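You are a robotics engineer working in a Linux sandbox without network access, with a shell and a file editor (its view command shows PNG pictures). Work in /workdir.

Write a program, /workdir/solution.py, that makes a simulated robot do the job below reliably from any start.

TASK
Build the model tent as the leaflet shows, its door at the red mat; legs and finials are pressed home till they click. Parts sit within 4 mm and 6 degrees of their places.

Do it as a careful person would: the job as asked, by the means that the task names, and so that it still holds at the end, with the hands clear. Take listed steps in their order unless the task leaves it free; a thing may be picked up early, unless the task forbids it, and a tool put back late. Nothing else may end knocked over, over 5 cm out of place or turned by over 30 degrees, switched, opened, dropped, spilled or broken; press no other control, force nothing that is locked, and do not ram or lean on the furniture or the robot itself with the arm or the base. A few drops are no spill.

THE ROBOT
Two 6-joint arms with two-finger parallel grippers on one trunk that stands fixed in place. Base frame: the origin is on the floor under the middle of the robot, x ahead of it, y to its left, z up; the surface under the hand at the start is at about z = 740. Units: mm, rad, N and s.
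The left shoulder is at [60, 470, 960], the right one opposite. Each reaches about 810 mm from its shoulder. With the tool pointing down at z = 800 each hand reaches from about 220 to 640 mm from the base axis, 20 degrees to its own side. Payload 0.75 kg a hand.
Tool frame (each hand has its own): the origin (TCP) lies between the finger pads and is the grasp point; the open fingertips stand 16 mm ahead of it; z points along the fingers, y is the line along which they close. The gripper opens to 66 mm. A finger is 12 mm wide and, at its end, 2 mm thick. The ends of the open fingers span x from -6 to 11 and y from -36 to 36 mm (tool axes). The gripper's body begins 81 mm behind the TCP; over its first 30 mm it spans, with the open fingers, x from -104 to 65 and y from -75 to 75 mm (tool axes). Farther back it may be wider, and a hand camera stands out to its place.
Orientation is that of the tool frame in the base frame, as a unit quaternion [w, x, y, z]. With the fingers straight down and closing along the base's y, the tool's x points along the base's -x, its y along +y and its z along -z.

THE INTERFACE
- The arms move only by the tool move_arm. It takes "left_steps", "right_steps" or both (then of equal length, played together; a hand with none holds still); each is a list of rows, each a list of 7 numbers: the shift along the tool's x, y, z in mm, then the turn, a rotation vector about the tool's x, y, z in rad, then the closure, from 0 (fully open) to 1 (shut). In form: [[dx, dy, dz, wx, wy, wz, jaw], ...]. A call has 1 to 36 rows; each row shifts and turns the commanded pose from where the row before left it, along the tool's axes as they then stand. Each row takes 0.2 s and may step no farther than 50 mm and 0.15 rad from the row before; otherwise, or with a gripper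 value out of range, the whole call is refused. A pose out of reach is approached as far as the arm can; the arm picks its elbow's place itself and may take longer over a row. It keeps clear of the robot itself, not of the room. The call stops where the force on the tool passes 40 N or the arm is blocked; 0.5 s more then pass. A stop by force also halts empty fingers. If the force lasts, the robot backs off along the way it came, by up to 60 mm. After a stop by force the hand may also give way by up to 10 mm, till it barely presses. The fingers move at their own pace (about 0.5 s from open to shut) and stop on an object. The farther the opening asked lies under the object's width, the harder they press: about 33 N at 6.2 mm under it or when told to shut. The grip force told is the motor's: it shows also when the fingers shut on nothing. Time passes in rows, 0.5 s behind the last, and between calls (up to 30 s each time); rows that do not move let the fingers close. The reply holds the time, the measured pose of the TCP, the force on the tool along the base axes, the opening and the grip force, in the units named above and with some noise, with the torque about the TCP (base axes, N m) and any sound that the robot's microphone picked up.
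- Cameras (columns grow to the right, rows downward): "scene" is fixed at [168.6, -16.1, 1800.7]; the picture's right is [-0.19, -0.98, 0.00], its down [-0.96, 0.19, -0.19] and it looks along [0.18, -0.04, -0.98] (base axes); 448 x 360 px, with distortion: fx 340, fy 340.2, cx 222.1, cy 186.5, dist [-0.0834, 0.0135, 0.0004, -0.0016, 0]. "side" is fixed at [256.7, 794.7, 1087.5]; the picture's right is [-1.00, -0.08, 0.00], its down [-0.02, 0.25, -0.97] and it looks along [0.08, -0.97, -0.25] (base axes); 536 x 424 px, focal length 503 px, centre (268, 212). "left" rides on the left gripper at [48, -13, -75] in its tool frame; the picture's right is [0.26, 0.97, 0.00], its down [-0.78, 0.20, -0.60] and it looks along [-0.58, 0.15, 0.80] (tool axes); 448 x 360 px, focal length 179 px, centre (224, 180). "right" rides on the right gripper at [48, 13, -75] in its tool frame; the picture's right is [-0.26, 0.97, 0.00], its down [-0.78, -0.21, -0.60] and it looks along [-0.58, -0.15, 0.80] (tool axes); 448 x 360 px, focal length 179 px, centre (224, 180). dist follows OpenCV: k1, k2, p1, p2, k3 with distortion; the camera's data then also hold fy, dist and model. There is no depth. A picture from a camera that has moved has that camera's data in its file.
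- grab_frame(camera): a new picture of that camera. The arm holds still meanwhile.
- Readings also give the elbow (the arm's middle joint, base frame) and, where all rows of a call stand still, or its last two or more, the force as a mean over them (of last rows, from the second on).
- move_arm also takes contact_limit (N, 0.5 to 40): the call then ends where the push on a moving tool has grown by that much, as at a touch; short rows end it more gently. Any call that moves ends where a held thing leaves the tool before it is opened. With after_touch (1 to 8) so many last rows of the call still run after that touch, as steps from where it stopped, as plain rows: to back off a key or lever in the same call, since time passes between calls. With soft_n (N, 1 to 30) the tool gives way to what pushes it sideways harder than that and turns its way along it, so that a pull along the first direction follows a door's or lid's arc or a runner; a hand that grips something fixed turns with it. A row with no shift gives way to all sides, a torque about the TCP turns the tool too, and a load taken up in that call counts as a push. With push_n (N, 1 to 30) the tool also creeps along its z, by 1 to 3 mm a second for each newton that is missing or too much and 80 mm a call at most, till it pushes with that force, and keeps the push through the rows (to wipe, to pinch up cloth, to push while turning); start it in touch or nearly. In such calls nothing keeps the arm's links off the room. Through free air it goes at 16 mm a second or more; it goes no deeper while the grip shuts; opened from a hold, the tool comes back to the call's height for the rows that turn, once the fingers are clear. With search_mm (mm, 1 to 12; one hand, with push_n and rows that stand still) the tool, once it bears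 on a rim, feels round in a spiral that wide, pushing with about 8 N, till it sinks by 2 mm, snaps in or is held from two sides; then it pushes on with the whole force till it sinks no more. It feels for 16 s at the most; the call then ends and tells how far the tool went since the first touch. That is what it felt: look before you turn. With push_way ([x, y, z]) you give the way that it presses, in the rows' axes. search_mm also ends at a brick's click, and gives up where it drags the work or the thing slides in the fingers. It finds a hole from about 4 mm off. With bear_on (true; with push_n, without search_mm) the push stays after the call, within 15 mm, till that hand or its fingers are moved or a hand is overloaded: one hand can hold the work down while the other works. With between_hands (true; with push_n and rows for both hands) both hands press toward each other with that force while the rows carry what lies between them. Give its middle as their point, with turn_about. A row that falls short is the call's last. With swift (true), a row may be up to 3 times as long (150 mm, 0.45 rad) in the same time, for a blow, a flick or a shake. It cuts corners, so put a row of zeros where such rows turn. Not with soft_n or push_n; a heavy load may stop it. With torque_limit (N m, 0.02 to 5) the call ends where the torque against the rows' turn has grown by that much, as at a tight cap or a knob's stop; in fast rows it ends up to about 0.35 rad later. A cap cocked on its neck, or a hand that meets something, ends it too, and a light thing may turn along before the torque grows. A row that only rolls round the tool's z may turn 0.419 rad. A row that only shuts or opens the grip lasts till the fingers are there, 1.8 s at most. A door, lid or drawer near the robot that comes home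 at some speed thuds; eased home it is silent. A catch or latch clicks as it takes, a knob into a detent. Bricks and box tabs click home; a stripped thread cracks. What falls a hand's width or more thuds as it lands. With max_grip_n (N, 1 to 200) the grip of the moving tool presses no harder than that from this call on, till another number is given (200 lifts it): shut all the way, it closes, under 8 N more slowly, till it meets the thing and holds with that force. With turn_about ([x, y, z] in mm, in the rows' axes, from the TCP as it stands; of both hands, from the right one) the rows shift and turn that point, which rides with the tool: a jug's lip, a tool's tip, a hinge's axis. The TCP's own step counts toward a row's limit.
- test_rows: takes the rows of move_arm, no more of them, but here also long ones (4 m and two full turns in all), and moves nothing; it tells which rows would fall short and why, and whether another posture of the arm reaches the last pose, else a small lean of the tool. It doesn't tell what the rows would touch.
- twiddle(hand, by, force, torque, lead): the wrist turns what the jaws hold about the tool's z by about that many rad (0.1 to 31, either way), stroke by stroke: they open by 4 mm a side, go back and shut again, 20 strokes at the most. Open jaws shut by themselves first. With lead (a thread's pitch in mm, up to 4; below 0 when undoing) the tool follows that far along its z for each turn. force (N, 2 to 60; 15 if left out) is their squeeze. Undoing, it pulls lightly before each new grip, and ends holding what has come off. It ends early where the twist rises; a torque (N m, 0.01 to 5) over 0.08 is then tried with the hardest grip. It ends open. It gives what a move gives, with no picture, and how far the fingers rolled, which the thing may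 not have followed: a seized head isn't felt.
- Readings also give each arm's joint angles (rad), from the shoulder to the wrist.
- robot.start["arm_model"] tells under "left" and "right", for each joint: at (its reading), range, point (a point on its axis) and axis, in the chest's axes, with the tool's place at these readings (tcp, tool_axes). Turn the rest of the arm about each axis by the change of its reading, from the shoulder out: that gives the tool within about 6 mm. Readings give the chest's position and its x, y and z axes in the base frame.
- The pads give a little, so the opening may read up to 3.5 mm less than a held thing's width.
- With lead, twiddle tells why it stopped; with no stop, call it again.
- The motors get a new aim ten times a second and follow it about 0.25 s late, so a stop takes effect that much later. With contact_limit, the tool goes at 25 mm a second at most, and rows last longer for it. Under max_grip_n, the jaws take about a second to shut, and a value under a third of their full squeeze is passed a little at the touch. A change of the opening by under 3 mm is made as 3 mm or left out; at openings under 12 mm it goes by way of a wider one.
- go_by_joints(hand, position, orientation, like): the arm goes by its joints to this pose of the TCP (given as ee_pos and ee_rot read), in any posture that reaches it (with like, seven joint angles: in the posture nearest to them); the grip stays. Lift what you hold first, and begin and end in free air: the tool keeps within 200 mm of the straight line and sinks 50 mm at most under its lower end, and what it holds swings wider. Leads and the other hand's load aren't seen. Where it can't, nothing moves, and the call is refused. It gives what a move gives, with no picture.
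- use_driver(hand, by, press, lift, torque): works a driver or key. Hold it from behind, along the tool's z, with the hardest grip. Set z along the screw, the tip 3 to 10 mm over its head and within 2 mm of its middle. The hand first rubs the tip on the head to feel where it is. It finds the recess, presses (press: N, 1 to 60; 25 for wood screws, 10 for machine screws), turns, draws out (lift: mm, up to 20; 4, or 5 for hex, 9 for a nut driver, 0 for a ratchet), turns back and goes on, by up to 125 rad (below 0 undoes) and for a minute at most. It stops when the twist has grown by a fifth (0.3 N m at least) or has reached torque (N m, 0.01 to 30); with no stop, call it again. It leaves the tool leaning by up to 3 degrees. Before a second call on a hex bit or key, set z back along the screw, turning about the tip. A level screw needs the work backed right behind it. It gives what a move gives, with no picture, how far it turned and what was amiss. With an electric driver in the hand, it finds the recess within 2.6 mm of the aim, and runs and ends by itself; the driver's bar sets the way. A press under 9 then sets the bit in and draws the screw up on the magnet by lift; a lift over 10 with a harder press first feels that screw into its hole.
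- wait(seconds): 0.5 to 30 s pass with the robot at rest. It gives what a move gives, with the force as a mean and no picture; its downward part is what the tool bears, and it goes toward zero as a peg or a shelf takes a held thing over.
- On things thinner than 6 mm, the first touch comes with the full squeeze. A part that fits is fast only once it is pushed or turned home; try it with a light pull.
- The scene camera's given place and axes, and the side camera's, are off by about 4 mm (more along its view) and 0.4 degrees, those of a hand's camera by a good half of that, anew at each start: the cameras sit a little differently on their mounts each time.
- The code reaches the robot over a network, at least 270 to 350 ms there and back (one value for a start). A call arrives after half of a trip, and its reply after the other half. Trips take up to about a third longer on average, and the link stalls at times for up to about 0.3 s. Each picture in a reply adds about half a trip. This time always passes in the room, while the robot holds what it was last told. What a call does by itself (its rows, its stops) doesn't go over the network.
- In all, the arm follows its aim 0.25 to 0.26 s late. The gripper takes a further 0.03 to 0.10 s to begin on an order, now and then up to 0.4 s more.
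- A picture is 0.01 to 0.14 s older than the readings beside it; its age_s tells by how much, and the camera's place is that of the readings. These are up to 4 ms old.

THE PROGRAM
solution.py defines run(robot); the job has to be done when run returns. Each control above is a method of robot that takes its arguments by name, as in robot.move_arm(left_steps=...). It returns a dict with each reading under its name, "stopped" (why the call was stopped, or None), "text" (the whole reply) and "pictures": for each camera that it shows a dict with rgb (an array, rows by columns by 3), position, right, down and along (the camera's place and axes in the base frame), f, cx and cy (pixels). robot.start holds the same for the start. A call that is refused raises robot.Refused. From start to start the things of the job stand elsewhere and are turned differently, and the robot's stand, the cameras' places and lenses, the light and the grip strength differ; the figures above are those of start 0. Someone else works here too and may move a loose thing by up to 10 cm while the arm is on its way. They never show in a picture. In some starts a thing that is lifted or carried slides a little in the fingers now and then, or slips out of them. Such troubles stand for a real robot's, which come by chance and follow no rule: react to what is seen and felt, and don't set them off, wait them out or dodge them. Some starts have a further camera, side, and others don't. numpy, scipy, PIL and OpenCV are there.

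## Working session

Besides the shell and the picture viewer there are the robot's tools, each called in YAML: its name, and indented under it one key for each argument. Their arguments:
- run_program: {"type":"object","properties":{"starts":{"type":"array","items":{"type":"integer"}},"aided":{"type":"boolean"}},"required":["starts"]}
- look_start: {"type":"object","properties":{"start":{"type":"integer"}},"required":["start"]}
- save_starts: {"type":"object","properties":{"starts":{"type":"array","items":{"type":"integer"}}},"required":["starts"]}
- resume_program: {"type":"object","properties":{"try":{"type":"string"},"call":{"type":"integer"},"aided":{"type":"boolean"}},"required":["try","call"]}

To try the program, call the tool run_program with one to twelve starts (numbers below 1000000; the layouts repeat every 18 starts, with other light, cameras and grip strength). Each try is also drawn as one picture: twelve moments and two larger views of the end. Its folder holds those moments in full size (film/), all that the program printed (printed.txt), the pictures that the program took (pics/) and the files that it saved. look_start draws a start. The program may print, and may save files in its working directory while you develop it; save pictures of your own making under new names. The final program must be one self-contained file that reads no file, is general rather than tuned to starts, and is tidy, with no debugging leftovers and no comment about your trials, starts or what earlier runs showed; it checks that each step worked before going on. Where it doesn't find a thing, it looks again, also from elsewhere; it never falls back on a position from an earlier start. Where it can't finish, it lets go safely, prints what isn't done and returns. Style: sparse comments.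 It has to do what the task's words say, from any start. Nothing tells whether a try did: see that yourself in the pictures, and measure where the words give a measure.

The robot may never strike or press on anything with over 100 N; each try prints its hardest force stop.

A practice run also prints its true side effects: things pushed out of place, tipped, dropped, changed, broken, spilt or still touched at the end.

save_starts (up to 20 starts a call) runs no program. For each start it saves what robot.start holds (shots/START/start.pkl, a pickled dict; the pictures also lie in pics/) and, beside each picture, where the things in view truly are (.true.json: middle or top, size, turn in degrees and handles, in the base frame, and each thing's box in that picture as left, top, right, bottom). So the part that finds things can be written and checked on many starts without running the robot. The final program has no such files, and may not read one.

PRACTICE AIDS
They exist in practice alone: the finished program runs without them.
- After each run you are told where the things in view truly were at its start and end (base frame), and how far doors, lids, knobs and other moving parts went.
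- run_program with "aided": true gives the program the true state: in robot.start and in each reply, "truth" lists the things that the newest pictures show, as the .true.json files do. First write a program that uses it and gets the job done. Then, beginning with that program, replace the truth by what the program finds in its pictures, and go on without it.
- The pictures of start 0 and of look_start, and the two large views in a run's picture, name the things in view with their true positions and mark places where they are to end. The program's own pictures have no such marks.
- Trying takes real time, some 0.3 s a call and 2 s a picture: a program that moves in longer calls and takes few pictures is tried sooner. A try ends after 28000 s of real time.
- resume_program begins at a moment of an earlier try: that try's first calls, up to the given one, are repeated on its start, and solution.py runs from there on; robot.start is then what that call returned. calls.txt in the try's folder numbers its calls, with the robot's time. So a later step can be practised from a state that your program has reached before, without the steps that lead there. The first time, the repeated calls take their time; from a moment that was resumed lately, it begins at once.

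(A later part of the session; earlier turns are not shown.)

View /workdir/v/a.png

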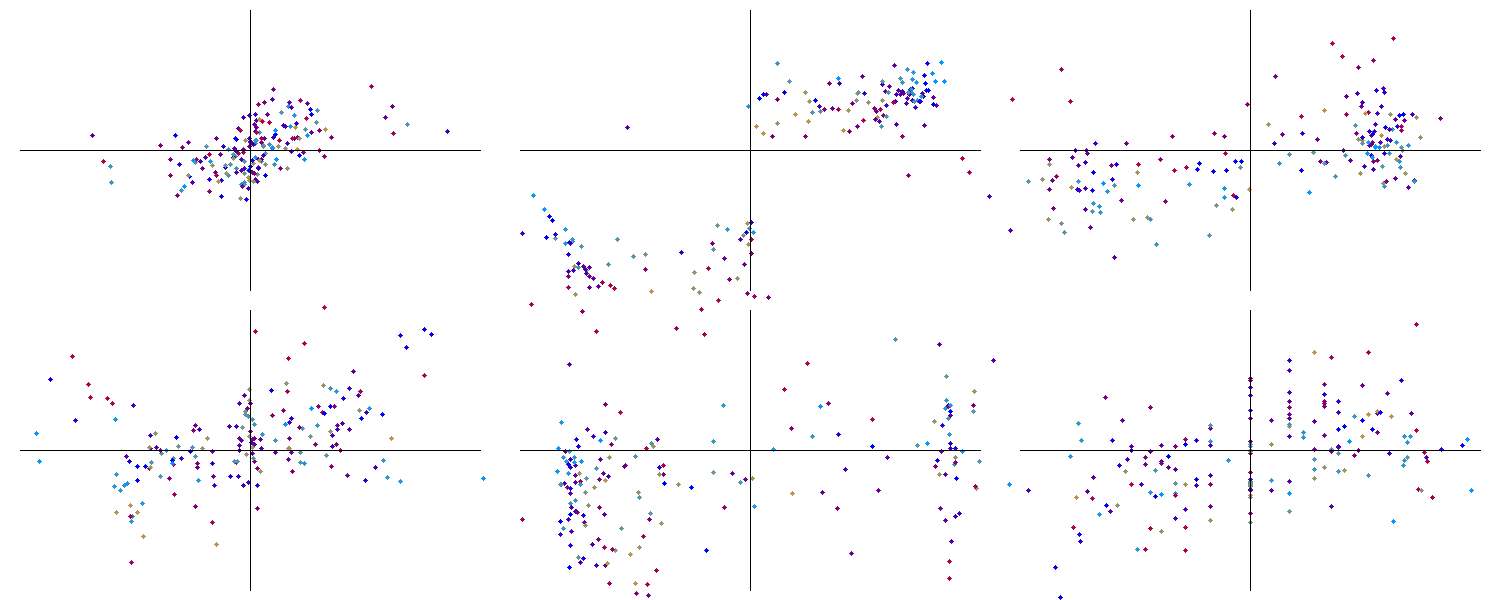

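```bash
cd /workdir; ls; wc -l src/*.py; cat src/a_geo.py src/b_shapes.py src/c_kin.py
```

```text
__pycache__
arm0.py
cal1.py
cal2.py
cal3.py
cal3.txt
cal_items.pkl
cal_starts.pkl
dims.json
err1.py
feas.py
feas2.py
feas3.py
fing.py
fing2.py
fit0.py
fr1.py
geo.py
id1.py
kin.py
lay.py
lg.sh
lib0.py
lib1.py
models.py
mount.pkl
pal1.py
pal2.py
pics
reach.pkl
runs
shots
solution.py
spy.py
src
start0
sv.py
t1.py
t2.py
tl.py
ts1.py
ts2.py
ts3.py
ts4.py
v
vis0.py
   98 src/a_geo.py
  155 src/b_shapes.py
   87 src/c_kin.py
  300 src/d_view.py
  160 src/e_world.py
  157 src/f_arm.py
   61 src/g_kit.py
  145 src/h_site.py
  144 src/i_build.py
 1307 total
"""Builds the model tent: legs, walls, gable frames, ridge pole, roof and finials.

Shape models of the kit are fitted to the edges in the pictures, and one Kalman filter keeps the
places of the parts together with the errors of the arms and cameras. Grips are chosen by reach and
clearance; the base is drawn nearer, or a part is passed on, where no single grip serves.
Units are mm, rad and N.
"""
import itertools
from collections import namedtuple

import cv2
import numpy as np
from scipy.spatial import ConvexHull, cKDTree
from scipy.spatial.transform import Rotation

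TABLE = 740.0
EAST, NORTH, UP = np.eye(3)
BOTH = (-1, 1)
DEG = np.pi / 180
RANDOM = np.random.default_rng(0)


class Setback(Exception):
    """A step went wrong in a way that another attempt may mend."""


# ---------------------------------------------------------------- geometry

def rot(v):
    return cv2.Rodrigues(np.asarray(v, float))[0]


def rotvec(R):
    return Rotation.from_matrix(R).as_rotvec()


def norm(v):
    return np.linalg.norm(v, axis=-1)


def pose(p=(0, 0, 0), R=None):
    T = np.eye(4)
    T[:3, 3] = p
    if R is not None:
        T[:3, :3] = R
    return T


def flat(x, y, z, yaw=0.0):
    """Level poses; the arguments may be arrays."""
    T = np.zeros(np.broadcast(x, y, z, yaw).shape + (4, 4)) + np.eye(4)
    T[..., 0, 0] = T[..., 1, 1] = np.cos(yaw)
    T[..., 1, 0], T[..., 0, 1] = np.sin(yaw), -np.sin(yaw)
    T[..., 0, 3], T[..., 1, 3], T[..., 2, 3] = x, y, z
    return T


def inv(T):
    return np.linalg.inv(T)


def apply(T, pts):
    if np.ndim(pts) == 1:
        return T[..., :3, :3] @ np.asarray(pts, float) + T[..., :3, 3]
    return np.asarray(pts) @ np.swapaxes(T[..., :3, :3], -1, -2) + T[..., None, :3, 3]


def yaw_of(T):
    return np.arctan2(T[..., 1, 0] - T[..., 0, 1], T[..., 0, 0] + T[..., 1, 1])


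def wrap(a, period=2 * np.pi):
    return (a + period / 2) % period - period / 2


def twist(d):
    return pose(d[:3], rot(d[3:]))


def untwist(T):
    return np.r_[T[:3, 3], rotvec(T[:3, :3])]


def adjoint(T):
    """Carries a small twist from the frame T into the outer frame."""
    R = T[:3, :3]
    return np.block([[R, np.cross(T[:3, 3], R.T).T], [np.zeros((3, 3)), R]])


def shifted(T, v):
    T = np.array(T)
    T[..., :3, 3] += v
    return T


def blend(A, B, t):
    d = untwist(inv(A) @ B)
    return A @ twist(d * t)
from a_geo import *
# ---------------------------------------------------------------- shapes

MATERIALS = ['unknown', 'table', 'wood', 'lawn', 'red', 'black', 'hole', 'metal', 'cream', 'green',
             'glass', 'canvas', 'finger', 'paper', 'robot']
MAT = {name: i for i, name in enumerate(MATERIALS)}


class Solid:
    """A convex body of one material."""

    def __init__(self, pts, material):
        self.pts, self.material = np.array(pts, float), MAT[material]
        hull = ConvexHull(self.pts)
        same = np.abs(hull.equations[:, None] - hull.equations[None]).max(2) < 1e-5
        first, face = np.unique(same.argmax(1), return_inverse=True)
        self.planes = hull.equations[first]
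        self.triangles = self.pts[hull.simplices]
        self.edges = np.array([(*np.delete(tri, k), face[i], face[j])
                               for i, tri in enumerate(hull.simplices)
                               for k, j in enumerate(hull.neighbors[i]) if face[i] < face[j]])


class Shape:
    def __init__(self, solids):
        self.solids = [Solid(*s) for s in solids]
        self.pts = np.vstack([s.pts for s in self.solids])
        self.first = np.cumsum([0] + [len(s.pts) for s in self.solids])[:-1]
        self.ends = np.vstack([s.edges[:, :2] + k for s, k in zip(self.solids, self.first)])
        self.normals = np.vstack([s.planes[s.edges[:, 2:], :3] for s in self.solids])
        self.crease = (self.normals[:, 0] * self.normals[:, 1]).sum(1) < 0.8
        self.middle = (self.pts.min(0) + self.pts.max(0)) / 2
        self.hull = self.pts[ConvexHull(self.pts).vertices]
        self.skins = {}

    def skin(self, step):
        """Points spread over the surface, about step apart."""
        if step not in self.skins:
            pts = [self.hull]
            for a, b, c in np.vstack([s.triangles for s in self.solids]):
                n = int(max(norm(b - a), norm(c - a), norm(c - b)) / step * 1.5) + 1
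                i, j = np.tril_indices(n + 1)
                pts.append(a + np.outer(i / n, b - a) + np.outer(j / n, c - b))
            pts = np.vstack(pts)
            self.skins[step] = pts[np.unique(np.round(pts / step), axis=0, return_index=True)[1]]
        return self.skins[step]

    def distance(self, pts):
        """About how far the points lie outside the shape."""
        return np.min([(pts @ s.planes[:, :3].T + s.planes[:, 3]).max(-1) for s in self.solids], 0)


def box(*spans):
    return list(itertools.product(*[(-s, s) if np.isscalar(s) else s for s in spans]))


def lathe(profile, x=0, y=0, n=20):
    a = np.arange(n) * 2 * np.pi / n
    return np.vstack([np.c_[x + r * np.cos(a), y + r * np.sin(a), np.full(n, z)] for r, z in profile])


def drum(r, z0, z1, x=0, y=0, n=20):
    return lathe([(r, z0), (r, z1)], x, y, n)


PAINT = 0.05


def base_solids():
    yield box(120, 90, (3.2, 15.1)), 'wood'
    yield box(116.1, 85.9, (15, 15.1 + PAINT)), 'lawn'
    yield box(26.1, (-85.2, -67.6), (15, 15.7)), 'red'
    rail = [(2.25, 15.1), (5.8, 15.1), (5.8, 28.3), (3.9, 28.3), (2.25, 23.4)]
    for a, b in itertools.product(BOTH, BOTH):
        yield drum(10.4, 15.1, 35, 90 * a, 60 * b), 'black'
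        yield [(76 * s, 60 * a + w * b, z) for s in BOTH for w, z in rail], 'metal'
        yield [(90 * a + w * b, 46 * s, z) for s in BOTH for w, z in rail], 'metal'


def plain_wall_solids(half, windows):
    yield box(half, 2, (0, 82)), 'cream'
    for x in windows:
        yield box((x - 13.5, x + 13.5), 2 + PAINT, (36.2, 64.3)), 'glass'


def door_wall_solids():
    yield box(78, 2, (0, 82)), 'green'
    yield box(25.1, 2 + PAINT, (1, 66)) + box((0,), 2 + PAINT, (74.2,)), 'cream'
    yield box(18.9, 2 + 2 * PAINT, (1,)) + box((0,), 2 + 2 * PAINT, (55,)), 'black'
    for x in (-51.7, 51.7):
        yield box((x - 15.2, x + 15.2), 2 + PAINT, (34.2, 66.1)), 'glass'


def gable_solids():
    yield drum(7.95, 30.1, 49.6), 'black'
    yield lathe([(2.5, 49.6), (2.5, 74), (1.2, 77)], n=12), 'metal'
    yield box(1, 52, (3.9, 16.3)) + box(1, 7, (40.6,)), 'canvas'
    ring = np.arange(12) * np.pi / 6
    for s in BOTH:
        yield drum(8.95, 0, 16.7, 0, 60 * s), 'black'
        yield [(1.85 * np.cos(a), s * y, z + 1.85 * np.sin(a))
               for a in ring for y, z in ((52, 16.3), (7, 40.6))], 'metal'


def roof_solids():
    def slope(x, s, thick):
        return [(a, s * y, z + t) for a in x for y, z in ((12.9, 60.5), (82.8, 14.6)) for t in thick]

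    yield box(108, 12.9, (58.5, 60.5)), 'green'
    yield box(34.6, 12, (60.5, 76)), 'cream'
    for s in BOTH:
        yield slope((-108, 108), s, (-2, 0)), 'green'
        yield box(108, (80.8 * s, 82.8 * s), (1, 14.3)), 'green'
        yield drum(3.7, 60, 60.5 + PAINT, 90 * s, n=12), 'unknown'
        for x in (-72, -24, 24, 72):
            yield slope((x - 12.1, x + 12.1), s, (0, PAINT)), 'cream'
            yield box((x - 12.1, x + 12.1), (82 * s, (82.8 + PAINT) * s), (1, 14.6)), 'cream'


def finger_solids(s):
    blade = box((-1.8, 8.3), (0, 1.4), (15.2,)) + box((-27.2, 23.2), (6.7, 33.5), (-59.2,))
    knuckle = [(x, y, z) for y in (14.3, 29.6) for x, z in
               ((15.3, -37.3), (22.2, -41.3), (25.2, -48.2), (25.2, -80), (-24.7, -80), (-24.7, -63))]
    tip, root = np.array(blade).reshape(2, 4, 3)
    waist = tip + (root - tip) * 0.7
    return [(np.vstack(pts) * [1, s, 1], material) for pts, material in
            (((tip, waist), 'finger'), ((waist, root), 'robot'), (knuckle, 'robot'))]


LEG_PLACES = [-63, -21, 21, 63]
WALL_PLACES = [-57, -19, 19, 57]
SHAPES = {kind: Shape(solids) for kind, solids in {
    'base': base_solids(),
    'leg': [(drum(6, 0, 86.2), 'metal'), (lathe([(4.1, 86.2), (4.1, 97.1), (2.8, 100)]), 'metal')],
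    'end wall': plain_wall_solids(48, [0]),
    'window wall': plain_wall_solids(78, [-46.9, 0, 46.9]),
    'door wall': door_wall_solids(),
    'gable frame': gable_solids(),
    'ridge pole': [(box(101, 8, (0.5, 12)), 'wood')] + [
        (drum(3.3, 0.5 - PAINT, 12 + PAINT, 90 * s, n=12), 'hole') for s in BOTH],
    'roof': roof_solids(),
    'finial': [(drum(7.7, 0, 13.3, n=16), 'red'),
               (lathe([(7, 13.5), (8.35, 16.7), (8.35, 20), (7, 23.2), (0.4, 27)], n=16), 'red')],
    'leg holder': [(box(85, 18, (0.5, 10)), 'wood')] + [(drum(11, 10, 25.9, x), 'wood') for x in LEG_PLACES],
    'wall holder': [(box(70, 72, (0.2, 9.8)), 'wood')] + [
        (box(40.1, (y + 3.1 * s, y + 7.35 * s), (9.8, 23.7)), 'wood') for y in WALL_PLACES for s in BOTH],
    'gable holder': [(box(80, 42, (0.4, 9.8)), 'wood')],
    'leaflet': [(box((0, 2), 205, (0,)) + box((135, 137), 205, (268,)), 'paper')],
    'finger-': finger_solids(-1),
    'finger+': finger_solids(1),
    'palm': [(box((-30, 30), 76, (-103, -81)), 'robot'), (box(36, 34, (-235, -100)), 'robot'),
             (box((-104, -30), 25, (-140, -84)), 'robot')],
    'camera': [(box((30, 65), 36, (-120, -80)), 'robot')],
    'link': [(box(32, 32, (-20, 320)), 'robot')],
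}.items()}
from b_shapes import *
# ---------------------------------------------------------------- arm kinematics

SHOULDER = {'left': np.array([60.0, 470, 960]), 'right': np.array([60.0, -470, 960])}
UPPER_ARM, CRANK, FOREARM, WRIST = 305.8, 0.1962, 300.0, 199.7
LOWEST = np.array([-2.4, -1.2, 0.33, -2.6, 0.2, -3.0])
HIGHEST = np.array([2.4, 1.215, 2.75, 2.6, 2.15, 3.0])


def about_y(a):
    return rot([0, a, 0])


def about_z(a):
    return rot([0, 0, a])


def chain(side, q):
    """The tool's pose, the joints' twists in the base frame, and the poses of the two long links."""
    waist = about_z(q[0])
    upper = pose(SHOULDER[side], waist @ about_y(q[1] + CRANK))
    fore = pose(apply(upper, UP * UPPER_ARM), waist @ about_y(q[1] + q[2]))
    wrist = apply(fore, UP * FOREARM)
    rolled = fore[:3, :3] @ about_z(q[3])
    R = rolled @ about_y(q[4]) @ about_z(q[5])
    axes = np.array([UP, waist[:, 1], waist[:, 1], rolled[:, 2], rolled[:, 1], R[:, 2]])
    points = np.array([upper[:3, 3], upper[:3, 3], fore[:3, 3], wrist, wrist, wrist])
    return pose(wrist + R[:, 2] * WRIST, R), np.c_[np.cross(points, axes), axes].T, (upper, fore)


def joints_for(side, T):
    """Joint angles for tool poses, and the room in mm that the wrist has left to reach out."""
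    w = T[..., :3, 3] - T[..., :3, 2] * WRIST - SHOULDER[side]
    out, far = norm(w[..., :2]), norm(w)
    waist = np.arctan2(w[..., 1], w[..., 0])
    bend = np.arccos(np.clip((UPPER_ARM ** 2 + far ** 2 - FOREARM ** 2) / (2 * UPPER_ARM * far), -1, 1))
    upper = np.arctan2(out, w[..., 2]) - bend
    fore = np.arctan2(out - UPPER_ARM * np.sin(upper), w[..., 2] - UPPER_ARM * np.cos(upper)) % (2 * np.pi)
    c, s, cf, sf = (a[..., None] for a in (np.cos(waist), np.sin(waist), np.cos(fore), np.sin(fore)))
    radial = c * T[..., 0, :3] + s * T[..., 1, :3]
    x, y, z = cf * radial - sf * T[..., 2, :3], c * T[..., 1, :3] - s * T[..., 0, :3], sf * radial + cf * T[..., 2, :3]
    q = np.stack([waist, upper - CRANK, fore - upper + CRANK, np.arctan2(y[..., 2], x[..., 2]),
                  np.arccos(np.clip(z[..., 2], -1, 1)), np.arctan2(z[..., 1], -z[..., 0])], -1)
    return q, UPPER_ARM + FOREARM - 1.5 - far


def spare(side, T):
    """How far, about in mm, tool poses lie within the arm's range."""
    q, room = joints_for(side, T)
    slack = np.minimum(q - LOWEST, HIGHEST - q) * [400, 250, 400, 80, 100, 80]
    return np.minimum(room, slack.min(-1))


def tool_pose(point, closing, approach):
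    return pose(point, np.array([np.cross(closing, approach), closing, approach]).T)


def hand_parts(opening):
    return [(SHAPES['finger-'], pose(-NORTH * opening / 2)), (SHAPES['finger+'], pose(NORTH * opening / 2)),
            (SHAPES['palm'], pose()), (SHAPES['camera'], pose())]


def hand_skin(opening):
    return np.vstack([apply(T, shape.skin(6 if i < 2 else 12)) for i, (shape, T) in enumerate(hand_parts(opening))])


class Relief:
    """A height map of things, widened by a margin."""

    CELL, CORNER, SIZE = 2.0, np.array([-200.0, -800.0]), (600, 800)

    def __init__(self, things, margin=4.0, floor=TABLE):
        top = np.full(self.SIZE, floor, np.float32)
        for shape, T in things:
            pts = apply(T, shape.skin(1.9))
            np.maximum.at(top, self.cells(pts), pts[:, 2].astype(np.float32))
        width = 2 * round(margin / self.CELL) + 1
        self.top = cv2.dilate(top, cv2.getStructuringElement(cv2.MORPH_ELLIPSE, (width, width)))

    def cells(self, pts):
        return tuple(np.clip((pts[..., k] - self.CORNER[k]) / self.CELL, 0, self.SIZE[k] - 1).astype(int)
                     for k in (0, 1))

    def clearance(self, T, pts):
        """The least height of the points over the relief, for each pose."""
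        pts = apply(T.astype(np.float32), pts.astype(np.float32))
        return (pts[..., 2] - self.top[self.cells(pts)]).min(-1)
```

```bash
cd /workdir; cat src/d_view.py src/e_world.py
```

```text
from c_kin import *
# ---------------------------------------------------------------- pictures

# Brightness, red over green and green over blue, as logarithms: means, spreads and correlations.
PALETTE = np.array([
    [4.90, 0.12, 0.22, 0.70, 0.20, 0.22, 0.0, 0.0, 0.3],  # unknown
    [4.90, 0.228, 0.252, 0.16, 0.026, 0.033, -0.6, -0.5, 0.8],  # table
    [5.00, 0.25, 0.39, 0.25, 0.036, 0.068, -0.6, -0.5, 0.8],  # wood
    [4.74, -0.12, 0.57, 0.18, 0.05, 0.08, 0.0, 0.0, -0.3],  # lawn
    [4.70, 0.90, 0.19, 0.20, 0.18, 0.07, -0.4, -0.5, 0.1],  # red
    [4.00, 0.09, 0.18, 0.38, 0.08, 0.11, 0.1, -0.3, 0.2],  # black
    [3.90, 0.30, 0.42, 0.45, 0.14, 0.22, -0.2, 0.0, 0.5],  # hole
    [4.96, 0.10, 0.22, 0.35, 0.10, 0.13, 0.0, -0.6, 0.2],  # metal
    [5.24, 0.115, 0.225, 0.26, 0.032, 0.048, -0.55, -0.45, 0.75],  # cream
    [4.40, -0.37, 0.37, 0.21, 0.17, 0.07, 0.0, -0.3, -0.2],  # green
    [4.94, -0.01, 0.07, 0.24, 0.055, 0.06, -0.2, -0.4, 0.7],  # glass
    [4.73, 0.175, 0.30, 0.22, 0.05, 0.08, -0.5, -0.5, 0.75],  # canvas
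    [3.85, 0.15, 0.23, 0.30, 0.055, 0.09, 0.0, 0.0, 0.7],  # finger
    [5.45, 0.04, 0.08, 0.15, 0.04, 0.06, -0.3, -0.3, 0.7],  # paper
    [4.10, 0.09, 0.14, 0.42, 0.06, 0.10, 0.0, 0.0, 0.7],  # robot
])
TONES = PALETTE[:, :3]
WHITEN = np.array([np.linalg.cholesky(inv(np.outer(row[3:6], row[3:6]) * np.r_[1, row[6:]][[[0, 1, 2], [1, 0, 3], [2, 3, 0]]]))
                   for row in PALETTE])
# Materials that look alike share a class.
CLASSES = ['unknown', 'table', 'wood', 'lawn', 'red', 'black', 'metal', 'cream', 'green', 'glass', 'paper']
LIKE = {'hole': 'black', 'finger': 'black', 'robot': 'black', 'canvas': 'metal'}
CLASS_OF = np.array([CLASSES.index(LIKE.get(name, name)) for name in MATERIALS])
ODDS = {'unknown': 0.3, 'table': 2, 'metal': 0.3, 'canvas': 0.05, 'hole': 0.1, 'glass': 0.3}


def tone(rgb):
    logs = np.log(np.maximum(rgb, 0) + 10)
    return np.stack([logs.mean(-1), logs[..., 0] - logs[..., 1], logs[..., 1] - logs[..., 2]], -1)


def camera_pose(picture):
    u, _, v = np.linalg.svd(np.array([picture['right'], picture['down'], picture['along']], float).T)
    return pose(picture['position'], u @ v)


def pick_rows(table, rows):
    return {key: column[rows] for key, column in table.items()}


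class View:
    """One picture. A scene is a list of shapes, each with its pose in the camera's frame."""

    def __init__(self, picture):
        rgb, self.f = picture['rgb'], picture['f']
        self.centre = np.array([picture['cx'], picture['cy']]) - 0.5
        if 'dist' in picture:
            lens = [np.array([[self.f, 0, self.centre[0]], [0, fy, self.centre[1]], [0, 0, 1]])
                    for fy in (picture.get('fy', self.f), self.f)]
            rgb = cv2.undistort(rgb, lens[0], np.array(picture['dist'], float), None, lens[1])
        self.rgb, self.size = rgb.astype(np.float32), np.array(rgb.shape[1::-1])
        self.tones = tone(cv2.GaussianBlur(self.rgb, (0, 0), 0.7))
        self.T = camera_pose(picture)

    def pixel(self, X):
        return self.centre + self.f * X[..., :2] / np.maximum(X[..., 2:], 1.0)

    def rays(self, u):
        return np.c_[(u - self.centre) / self.f, np.ones(len(u))]

    def slopes(self, X):
        """How the pixels of points move with a small twist in the camera's frame."""
        J = np.zeros((len(X), 2, 3))
        J[:, 0, 0] = J[:, 1, 1] = self.f / X[:, 2]
        J[:, :, 2] = -self.f * X[:, :2] / X[:, 2:] ** 2
        return np.concatenate([J, np.cross(X[:, None], J)], 2)

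    def cast(self, scene, u):
        """The depth, material, face and shape that the pixels u should show."""
        rays = self.rays(u)
        depth = (TABLE - self.T[2, 3]) / np.minimum(rays @ self.T[2, :3], -1e-4) + 0.3
        x, y, _ = apply(self.T, rays * depth[:, None]).T
        material = np.where((x > 195) & (x < 790) & (abs(y) < 600), MAT['table'], MAT['unknown'])
        face, owner, count = np.full(len(u), -1), np.full(len(u), -1), itertools.count()
        for index, (shape, T) in enumerate(scene):
            X = apply(T, shape.pts)
            U = self.pixel(X)
            low, high = np.minimum.reduceat(U, shape.first), np.maximum.reduceat(U, shape.first)
            ahead = np.maximum.reduceat(X[:, 2], shape.first) > 5
            near = np.flatnonzero(((u >= low.min(0)) & (u <= high.max(0))).all(1))
            ux, uy = u[near].T
            for i in np.flatnonzero(ahead) if len(near) else ():
                j = near[(ux >= low[i, 0]) & (ux <= high[i, 0]) & (uy >= low[i, 1]) & (uy <= high[i, 1])]
                if not len(j):
                    continue
                solid = shape.solids[i]
                normals = solid.planes[:, :3] @ T[:3, :3].T
                rate = rays[j] @ normals.T + 1e-12
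                t = (normals @ T[:3, 3] - solid.planes[:, 3]) / rate
                entry = np.where(rate < 0, t, -1e9)
                side, entry = entry.argmax(1), entry.max(1)
                hit = (entry <= np.where(rate > 0, t, 1e9).min(1)) & (entry < depth[j]) & (entry > 0)
                j = j[hit]
                depth[j], material[j], owner[j] = entry[hit], solid.material, index
                face[j] = next(count) * 1000 + side[hit]
        return depth, material, face, owner

    def outline(self, scene, wanted, step=3.0):
        """Points along the edges that the wanted shapes should show, with the materials on both sides."""
        found = [(np.zeros(0, int), np.zeros(0, int), np.zeros((0, 3)), np.zeros((0, 2)))]
        for index in wanted:
            shape, T = scene[index]
            X = apply(T, shape.pts)[shape.ends]
            facing = (shape.normals @ T[:3, :3].T * X[:, :1]).sum(2) < 0
            U = self.pixel(X)
            length = norm(U[:, 1] - U[:, 0])
            edge = np.flatnonzero(((facing[:, 0] != facing[:, 1]) | (facing.any(1) & shape.crease))
                                  & (X[:, :, 2].min(1) > 3) & (length > 0.3)
                                  & (U.max(1) > 0).all(1) & (U.min(1) < self.size).all(1))
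            if not len(edge):
                continue
            spans = np.minimum(length[edge], 900)
            ends = np.cumsum(spans)
            at = np.arange(step / 2, ends[-1], step)
            k = np.searchsorted(ends, at)
            t, edge = 1 - (ends[k] - at) / spans[k], edge[k]
            t = t * X[edge, 0, 2] / (t * X[edge, 0, 2] + (1 - t) * X[edge, 1, 2])
            along = (U[edge, 1] - U[edge, 0]) / length[edge, None]
            found.append((np.full(len(edge), index), edge, X[edge, 0] + (X[edge, 1] - X[edge, 0]) * t[:, None],
                          along[:, ::-1] * [1, -1]))
        marks = dict(zip(('owner', 'edge', 'X', 'normal'), map(np.concatenate, zip(*found))))
        u = self.pixel(marks['X'])
        inside = ((u > 3) & (u < self.size - 4)).all(1)
        marks, u = pick_rows(marks, inside), u[inside]
        beside = 1.3 * marks['normal']
        depth, material, face, owner = (a.reshape(3, -1) for a in self.cast(scene, np.vstack([u, u - beside, u + beside])))
        own, z = owner[1:] == marks['owner'], marks['X'][:, 2]
        shown = (depth[0] > z - 0.6) & (face[1] != face[2]) & own.any(0) & (own | (depth[1:] > z - 3)).all(0)
        of_robot = np.isin(material[1:], [MAT['finger'], MAT['robot']])
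        shown &= ~of_robot.all(0) & ~(own & (material[1:] == MAT['robot'])).any(0)
        marks['sides'] = np.where(material[1:] == MAT['robot'], MAT['unknown'], material[1:]).T
        marks, u = pick_rows(marks, shown), u[shown]
        i, j = cKDTree(u).query_pairs(step * 0.7, output_type='ndarray').T
        normal = marks['normal']
        double = ((abs(((u[i] - u[j]) * normal[i]).sum(1)) < 0.5) & (marks['edge'][i] != marks['edge'][j])
                  & (abs((normal[i] * normal[j]).sum(1)) > 0.97))
        return pick_rows(marks, ~np.isin(np.arange(len(u)), j[double]))

    def balance(self, scene):
        """Finds the colour cast from the surfaces that should be in view, and how the table's gloss varies it."""
        u = np.stack(np.meshgrid(*(np.arange(4, n, 8) for n in self.size)), -1)
        material = self.cast(scene, u.reshape(-1, 2))[1].reshape(u.shape[:2])
        off = self.tones[u[..., 1], u[..., 0]] - TONES[material]
        sure = np.isin(material, [MAT[name] for name in ('table', 'wood', 'lawn', 'cream')])
        self.tint, gloss, self.maps = np.zeros(3), np.zeros_like(off), {}
        if sure.sum() > 20:
            self.tint = np.median(off[sure], 0)
            for _ in range(6):
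                weights = np.exp(-0.5 * norm((off[sure] - self.tint) / [0.4, 0.07, 0.09]) ** 2) + 1e-9
                self.tint = np.average(off[sure], 0, weights)
        off -= self.tint
        for _ in range(4):
            weights = np.exp(-0.5 * norm((off - gloss) / [0.25, 0.04, 0.04]) ** 2) * (material == MAT['table'])
            sums = cv2.GaussianBlur(np.dstack([off * weights[..., None], weights]), (0, 0), 2)
            gloss = sums[..., :3] / (sums[..., 3:] + 0.03)
        self.tint = cv2.resize((self.tint + gloss).astype(np.float32), tuple(self.size))

    def chances(self, blur):
        """For each class of material, how likely each pixel shows it."""
        if 0 not in self.maps:
            tones = (self.tones - self.tint).astype(np.float32)
            p = np.zeros((len(CLASSES),) + tones.shape[:2], np.float32)
            for name, mean, whiten, k in zip(MATERIALS, TONES, WHITEN, CLASS_OF):
                off = cv2.transform(tones, np.c_[whiten.T, -whiten.T @ mean]) ** 2
                fit = 1 / (1 + (off[..., 0] + off[..., 1] + off[..., 2]) / 5)
                p[k] += ODDS.get(name, 1) * float(np.linalg.det(whiten)) * (fit * fit) ** 2
            self.maps[0] = p / p.sum(0)
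            self.maps[0][0] = 0
        if blur not in self.maps:
            self.maps[blur] = np.stack([cv2.GaussianBlur(p, (0, 0), blur) for p in self.maps[0]])
        return self.maps[blur]

    def index(self, u):
        x, y = (np.clip(u[..., k] + 0.5, 0, self.size[k] - 1).astype(np.int32) for k in (0, 1))
        return y * self.size[0] + x

    def contrast(self, marks, u, blur):
        """How well the materials on both sides of the marks agree with the picture, were they at u."""
        maps = self.chances(blur).ravel()
        first, second = CLASS_OF[marks['sides']].T * self.size.prod()
        step = ((blur + 1) * marks['normal']).astype(np.float32)
        back, on = self.index(u - step), self.index(u + step)
        return (maps[back + first] - maps[back + second] + maps[on + second] - maps[on + first]).sum(-1)

    def coarse_fit(self, marks, cov):
        """The twist of a rigid group, within its uncertainty, that shows the most contrast."""
        rows = np.flatnonzero(np.diff(CLASS_OF[marks['sides']])[:, 0])
        marks = pick_rows(marks, RANDOM.permutation(rows)[:300])
        scale, axes = np.linalg.eigh(cov)
        root = axes * np.sqrt(np.maximum(scale, 0))
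        moves = (self.slopes(marks['X']) @ root).reshape(-1, 6).astype(np.float32)
        u = self.pixel(marks['X']).astype(np.float32)
        spread = np.sqrt((moves ** 2).sum() / max(len(u), 1))
        mean, scatter = np.zeros(6), np.eye(6)
        for blur in (5, 5, 3, 3, 2, 1, 1)[0 if spread > 7 else 2 if spread > 3.5 else 4:]:
            z = mean + RANDOM.standard_normal((1200, 6)) @ np.linalg.cholesky(scatter).T
            z[0] = mean
            shifts = (z.astype(np.float32) @ moves.T).reshape(len(z), -1, 2)
            best = z[np.argsort(0.5 * norm(z) ** 2 - self.contrast(marks, u + shifts, blur))[:30]]
            mean = best[:8].mean(0)
            scatter = (best - mean).T @ (best - mean) / 25 + 1e-4 * np.eye(6)
        return root @ mean

    def edges(self, marks, u, reach):
        """Up to three edges across each mark: their offsets in pixels, and how well they suit its materials."""
        t = np.arange(-reach - 2, reach + 2.01, 0.5)
        normal, line = marks['normal'], 0
        for k in (-1, 0, 1):
            at = ((u + k * normal[:, ::-1] * [1, -1])[:, None] + t[:, None] * normal[:, None]).astype(np.float32)
            line = line + cv2.remap(self.rgb, at, None, cv2.INTER_LINEAR, borderMode=cv2.BORDER_REPLICATE) / 3
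        steep = norm(line[:, 4:-2] - line[:, 2:-4])
        before, here, after = steep[:, :-2], steep[:, 1:-1], steep[:, 2:]
        tones = tone(line) - self.tint.reshape(-1, 3)[self.index(u), None]

        def misfit(tones, material):
            off = norm((tones - TONES[material][:, None]) @ WHITEN[material]) ** 2
            return np.where((material == MAT['unknown'])[:, None], 2, np.minimum(off, 9 + 3 * np.sqrt(off)))

        a, b = marks['sides'].T
        right = misfit(tones[:, 1:-7], a) + misfit(tones[:, 7:-1], b)
        swapped = misfit(tones[:, 1:-7], b) + misfit(tones[:, 7:-1], a)
        order = np.where((a == b)[:, None], 0.4, 1 / (1 + np.exp(np.clip((right - swapped) / 2, -20, 20))))
        suits = here ** 2 / (here ** 2 + 144) / (1 + (right / 14) ** 2) * order * (here >= before) * (here > after)
        offset = t[4:-4] + 0.25 * (after - before) / np.maximum(2 * here - before - after, 1e-6)
        best = np.argsort(-suits, 1)[:, :3]
        return np.take_along_axis(offset, best, 1), np.take_along_axis(suits, best, 1)

    def evidence(self, scene):
        """For each class and pixel, how much better it explains the pixel than the bare table does."""
        p = self.chances(0)
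        gain = np.log((p + 0.1) / (0.2 + 0.6 * p[CLASSES.index('table')]))
        gain[CLASSES.index('table')] -= 0.3
        gain[CLASSES.index('metal')] = np.maximum(gain[CLASSES.index('metal')], 0)
        u = np.stack(np.meshgrid(*(np.arange(0.5, n, 2) for n in self.size)), -1)
        bare = (self.cast(scene, u.reshape(-1, 2))[1] == MAT['table']).reshape(u.shape[:2]).astype(np.uint8)
        bare = cv2.resize(bare, tuple(self.size), interpolation=cv2.INTER_NEAREST)
        plain = cv2.erode(bare * (self.chances(1)[CLASSES.index('table')] > 0.6), np.ones((7, 7)))
        top = np.zeros_like(bare)
        if plain.any():
            cv2.fillConvexPoly(top, cv2.convexHull(cv2.findNonZero(plain)), 1)
        hidden = 1 - cv2.erode(bare, np.ones((3, 3))) * cv2.dilate(top, np.ones((5, 5)))
        hidden[[0, -1]] = hidden[:, [0, -1]] = 1
        gain[0], gain[:, hidden > 0] = 0, 0
        return gain

    def template(self, group, T, count):
        """Points on a group of shapes and on the table around it, the classes they should show, and their area."""
        placed = inv(self.T) @ T
        group = [(shape, placed @ local) for shape, local in group]
        corners = self.pixel(np.vstack([apply(T, shape.hull) for shape, T in group])).clip(-100, self.size + 100)
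        step = max(np.sqrt(cv2.contourArea(cv2.convexHull(corners.astype(np.float32))) / count), 0.7)
        rim = int(np.ceil(2 / step))
        grid = np.stack(np.meshgrid(*(np.arange(a - rim * step, b + (rim + 1) * step, step)
                                      for a, b in zip(corners.min(0), corners.max(0)))), -1)
        u = grid.reshape(-1, 2) + RANDOM.uniform(-0.4, 0.4, (grid[..., 0].size, 2)) * step
        depth, material, _, owner = self.cast(group, u)
        body = (owner >= 0).reshape(grid.shape[:2]).astype(np.uint8)
        keep = cv2.dilate(body, np.ones((2 * rim + 1,) * 2)).ravel() > 0
        classes = np.where(owner >= 0, CLASS_OF[material], CLASSES.index('table'))
        return apply(inv(placed), self.rays(u[keep]) * depth[keep, None]), classes[keep], step ** 2

    def scores(self, gain, poses, pts, classes, area):
        u = self.pixel(apply((inv(self.T) @ poses).astype(np.float32), pts.astype(np.float32)))
        return gain.ravel()[classes * self.size.prod() + self.index(u)].sum(-1) * area

    def likely_places(self, gain, group, around, reach):
        """A few spots on the table that show the colours of a group of shapes."""
        pts, classes, _ = self.template(group, flat(*around, TABLE), 150)
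        pts = apply(flat(0, 0, 0, RANDOM.uniform(0, 2 * np.pi, len(pts))), pts[:, None])[:, 0]
        places = np.array(box(*[np.arange(-reach, reach + 1, 12)] * 2)) + around
        places = places[(abs(places - [470, 0]) < [280, 600]).all(1)]
        scores = self.scores(np.maximum(gain, 0), flat(*places.T, TABLE), pts, classes, 1)
        for _ in range(4):
            if scores.max() > 0:
                yield places[scores.argmax()]
                scores[norm(places - places[scores.argmax()]) < 55] = 0

    def polish(self, gain, group, T, count, span, steps, turn):
        """The best of the level poses around T: its score, the pose, and the score per pixel."""
        offsets = np.array(box(*[np.linspace(-span, span, steps)] * 2, [-turn * DEG, 0, turn * DEG]))
        poses = flat(*(T[:2, 3] + offsets[:, :2]).T, TABLE, yaw_of(T) + offsets[:, 2])
        pts, classes, area = self.template(group, T, count)
        scores = self.scores(gain, poses, pts, classes, area)
        return scores.max(), poses[scores.argmax()], scores.max() / (len(pts) * area + 1)

    def search(self, gain, group, around, reach):
        """The level poses of a group of shapes that the evidence favours, the best first."""
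        wide = np.stack([cv2.dilate(layer, np.ones((2, 2))) for layer in gain])
        found = [self.polish(wide, group, flat(*place, TABLE, yaw), 100, 33, 12, 6)
                 for place in self.likely_places(gain, group, around, reach) for yaw in np.arange(0, 360, 18) * DEG]
        for keep, count, span, turn in ((8, 300, 6, 3), (4, 900, 3, 1.5), (2, 1500, 1.5, 0.7)):
            found.sort(key=lambda entry: -entry[0])
            poses = [T for _, T, _ in found[:keep]] + [T @ flat(0, 0, 0, np.pi) for _, T, _ in found[:1]]
            found = [self.polish(gain, group, T, count, span, 5, turn) for T in poses]
        return sorted(found, key=lambda entry: -entry[0])
from d_view import *
# ---------------------------------------------------------------- what is where


def spread(shift, turn):
    """A covariance from spreads in mm and degrees."""
    return np.diag(np.r_[np.broadcast_to(shift, 3), np.broadcast_to(turn, 3) * DEG] ** 2)


def carried(cov, T):
    A = adjoint(T)
    return A @ cov @ A.T


def associate(offsets, suits, expected, sigma):
    weights = suits * np.exp(-0.5 * ((offsets - expected[:, None]) / sigma) ** 2)
    total = weights.sum(1)
    return (weights * offsets).sum(1) / (total + 1e-12), total / (total + 0.15)


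FAINT = {'leg': 0.2}


class Frame:
    """A pose that hangs on another one; its error is a twist in its own axes."""

    def __init__(self, world, parent, local, cov, kind=None):
        self.world, self.parent, self.local, self.kind = world, parent, local, kind
        self.shape, self.at = SHAPES.get(kind), world.allot(cov)
        world.frames.append(self)

    @property
    def T(self):
        return self.local if self.parent is None else self.parent.T @ self.local

    def twists(self):
        """How the frame moves in the base frame with each entry of the filter's state."""
        J = np.zeros((6, len(self.world.cov))) if self.parent is None else self.parent.twists()
        J[:, self.at] += adjoint(self.T)
        return J

    def correct(self, change):
        self.local = self.local @ twist(change[self.at])

    def reset(self, parent, T, cov):
        self.parent, self.local = parent, T if parent is None else inv(parent.T) @ T
        self.world.cov[self.at], self.world.cov[:, self.at] = 0, 0
        self.world.cov[self.at, self.at] = cov

    def loosen(self, cov):
        self.world.cov[self.at, self.at] += cov

    def level(self, shift, turn, point=None):
        """A covariance along the base frame's axes, about the shape's middle or a given point."""
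        point = apply(self.T, self.shape.middle) if point is None else point
        return carried(spread(shift, turn), inv(self.T) @ pose(point))

    def family(self):
        return [self] + [frame for child in self.world.frames if child.parent is self for frame in child.family()]


class World:
    def __init__(self):
        self.cov, self.frames, self.arms = np.zeros((0, 0)), [], {}

    def allot(self, cov):
        at = slice(len(self.cov), len(self.cov) + len(cov))
        self.cov = np.pad(self.cov, (0, len(cov)))
        self.cov[at, at] = cov
        return at

    def bodies(self):
        return [frame for frame in self.frames if frame.shape]

    def correct(self, change):
        for frame in self.frames:
            frame.correct(change)

    def scene(self, camera, without=()):
        """Everything in the camera's frame: first the bodies, then the arms, which only hide things."""
        things = [(body.shape, body.T) for body in self.bodies() if body not in without]
        things += [part for arm in self.arms.values() for part in arm.bulk() if arm is not camera.parent]
        seen_from = inv(camera.T)
        return [(shape, seen_from @ T) for shape, T in things]

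    def marks(self, view, camera, group):
        bodies = self.bodies()
        view.T = camera.T
        marks = view.outline(self.scene(camera), [bodies.index(body) for body in group])
        return [pick_rows(marks, marks['owner'] == bodies.index(body)) for body in group]

    def relative(self, camera, body):
        return adjoint(inv(camera.T)) @ (body.twists() - camera.twists())

    def shift_from(self, saved, change):
        for frame, local in zip(self.frames, saved):
            frame.local = local
            frame.correct(change)

    def solve(self, terms, change):
        """One Kalman step from the normal equations of each body, taken where the change has put them."""
        rows, values = [np.zeros((0, len(change)))], [np.zeros(0)]
        for H, info, pull in terms:
            scale, axes = np.linalg.eigh(info)
            root = np.sqrt(np.maximum(scale, 1e-6))
            rows.append((axes * root).T @ H)
            values.append(axes.T @ pull / root + rows[-1] @ change)
        H = np.vstack(rows)
        gain = np.linalg.solve(H @ self.cov @ H.T + np.eye(len(H)), H @ self.cov).T
        return gain @ np.concatenate(values), gain, H

    def fit(self, view, camera, group):
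        """Fits bodies that stand together, and tells how many edge marks each shows and what share was found."""
        saved, change = [frame.local for frame in self.frames], np.zeros(len(self.cov))
        parts = self.marks(view, camera, group)
        marks = {key: np.concatenate([part[key] for part in parts]) for key in parts[0]}
        if len(marks['X']) < 10:
            return {}
        H = self.relative(camera, group[0])
        cov, slopes = H @ self.cov @ H.T, view.slopes(marks['X'])
        stages = [(3, (1.3, 1.0, 0.7, 0.7, 0.7))]
        if np.einsum('nij,jk,nik->', slopes, cov, slopes) / len(slopes) > 1.3 ** 2:
            change = self.cov @ H.T @ np.linalg.lstsq(cov, view.coarse_fit(marks, cov), rcond=1e-12)[0]
            stages, parts = [(5, (2.5, 2.0, 1.5, 1.2))] + stages, None
        for reach, sigmas in stages:
            self.shift_from(saved, change)
            seen = [(body, marks, self.relative(camera, body), *view.edges(marks, view.pixel(marks['X']), reach),
                     (marks['normal'][:, None] @ view.slopes(marks['X']))[:, 0])
                    for body, marks in zip(group, parts or self.marks(view, camera, group)) if len(marks['X']) > 3]
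            start = change
            for sigma in sigmas:
                terms, found = {}, {}
                for body, marks, H, offsets, suits, J in seen:
                    offset, weight = associate(offsets, suits, J @ (H @ (change - start)), sigma)
                    found[body] = len(weight), weight.mean()
                    weight = weight / (2 * sigma) ** 2 / (1 + weight.sum() / 200)
                    terms[body] = H, J.T @ (J * weight[:, None]), J.T @ (weight * offset)
                change = self.solve(terms.values(), start)[0]
        good = [terms[body] for body, (_, share) in found.items() if share > FAINT.get(body.kind, 0.35)]
        change, gain, H = self.solve(good, start)
        self.shift_from(saved, change)
        rest = np.eye(len(change)) - gain @ H
        self.cov = rest @ self.cov @ rest.T + gain @ gain.T
        return found

    def groups(self):
        return [body.family() for body in self.bodies()
                if not body.kind.startswith('finger') and not (body.parent and body.parent.shape)]

    def observe(self, view, camera):
        """Corrects everything that the picture shows, beginning with what shows best."""
        view.T = camera.T
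        view.balance(self.scene(camera))
        bodies, groups, found = self.bodies(), self.groups(), {}
        owners = view.outline(self.scene(camera), [bodies.index(body) for group in groups for body in group], 6)['owner']
        counts = [np.isin(owners, [bodies.index(body) for body in group]).sum() for group in groups]
        for k in np.argsort(counts)[::-1]:
            if counts[k] > 4 and groups[k][0].kind != 'leaflet':
                found.update(self.fit(view, camera, groups[k]))
        return found
```

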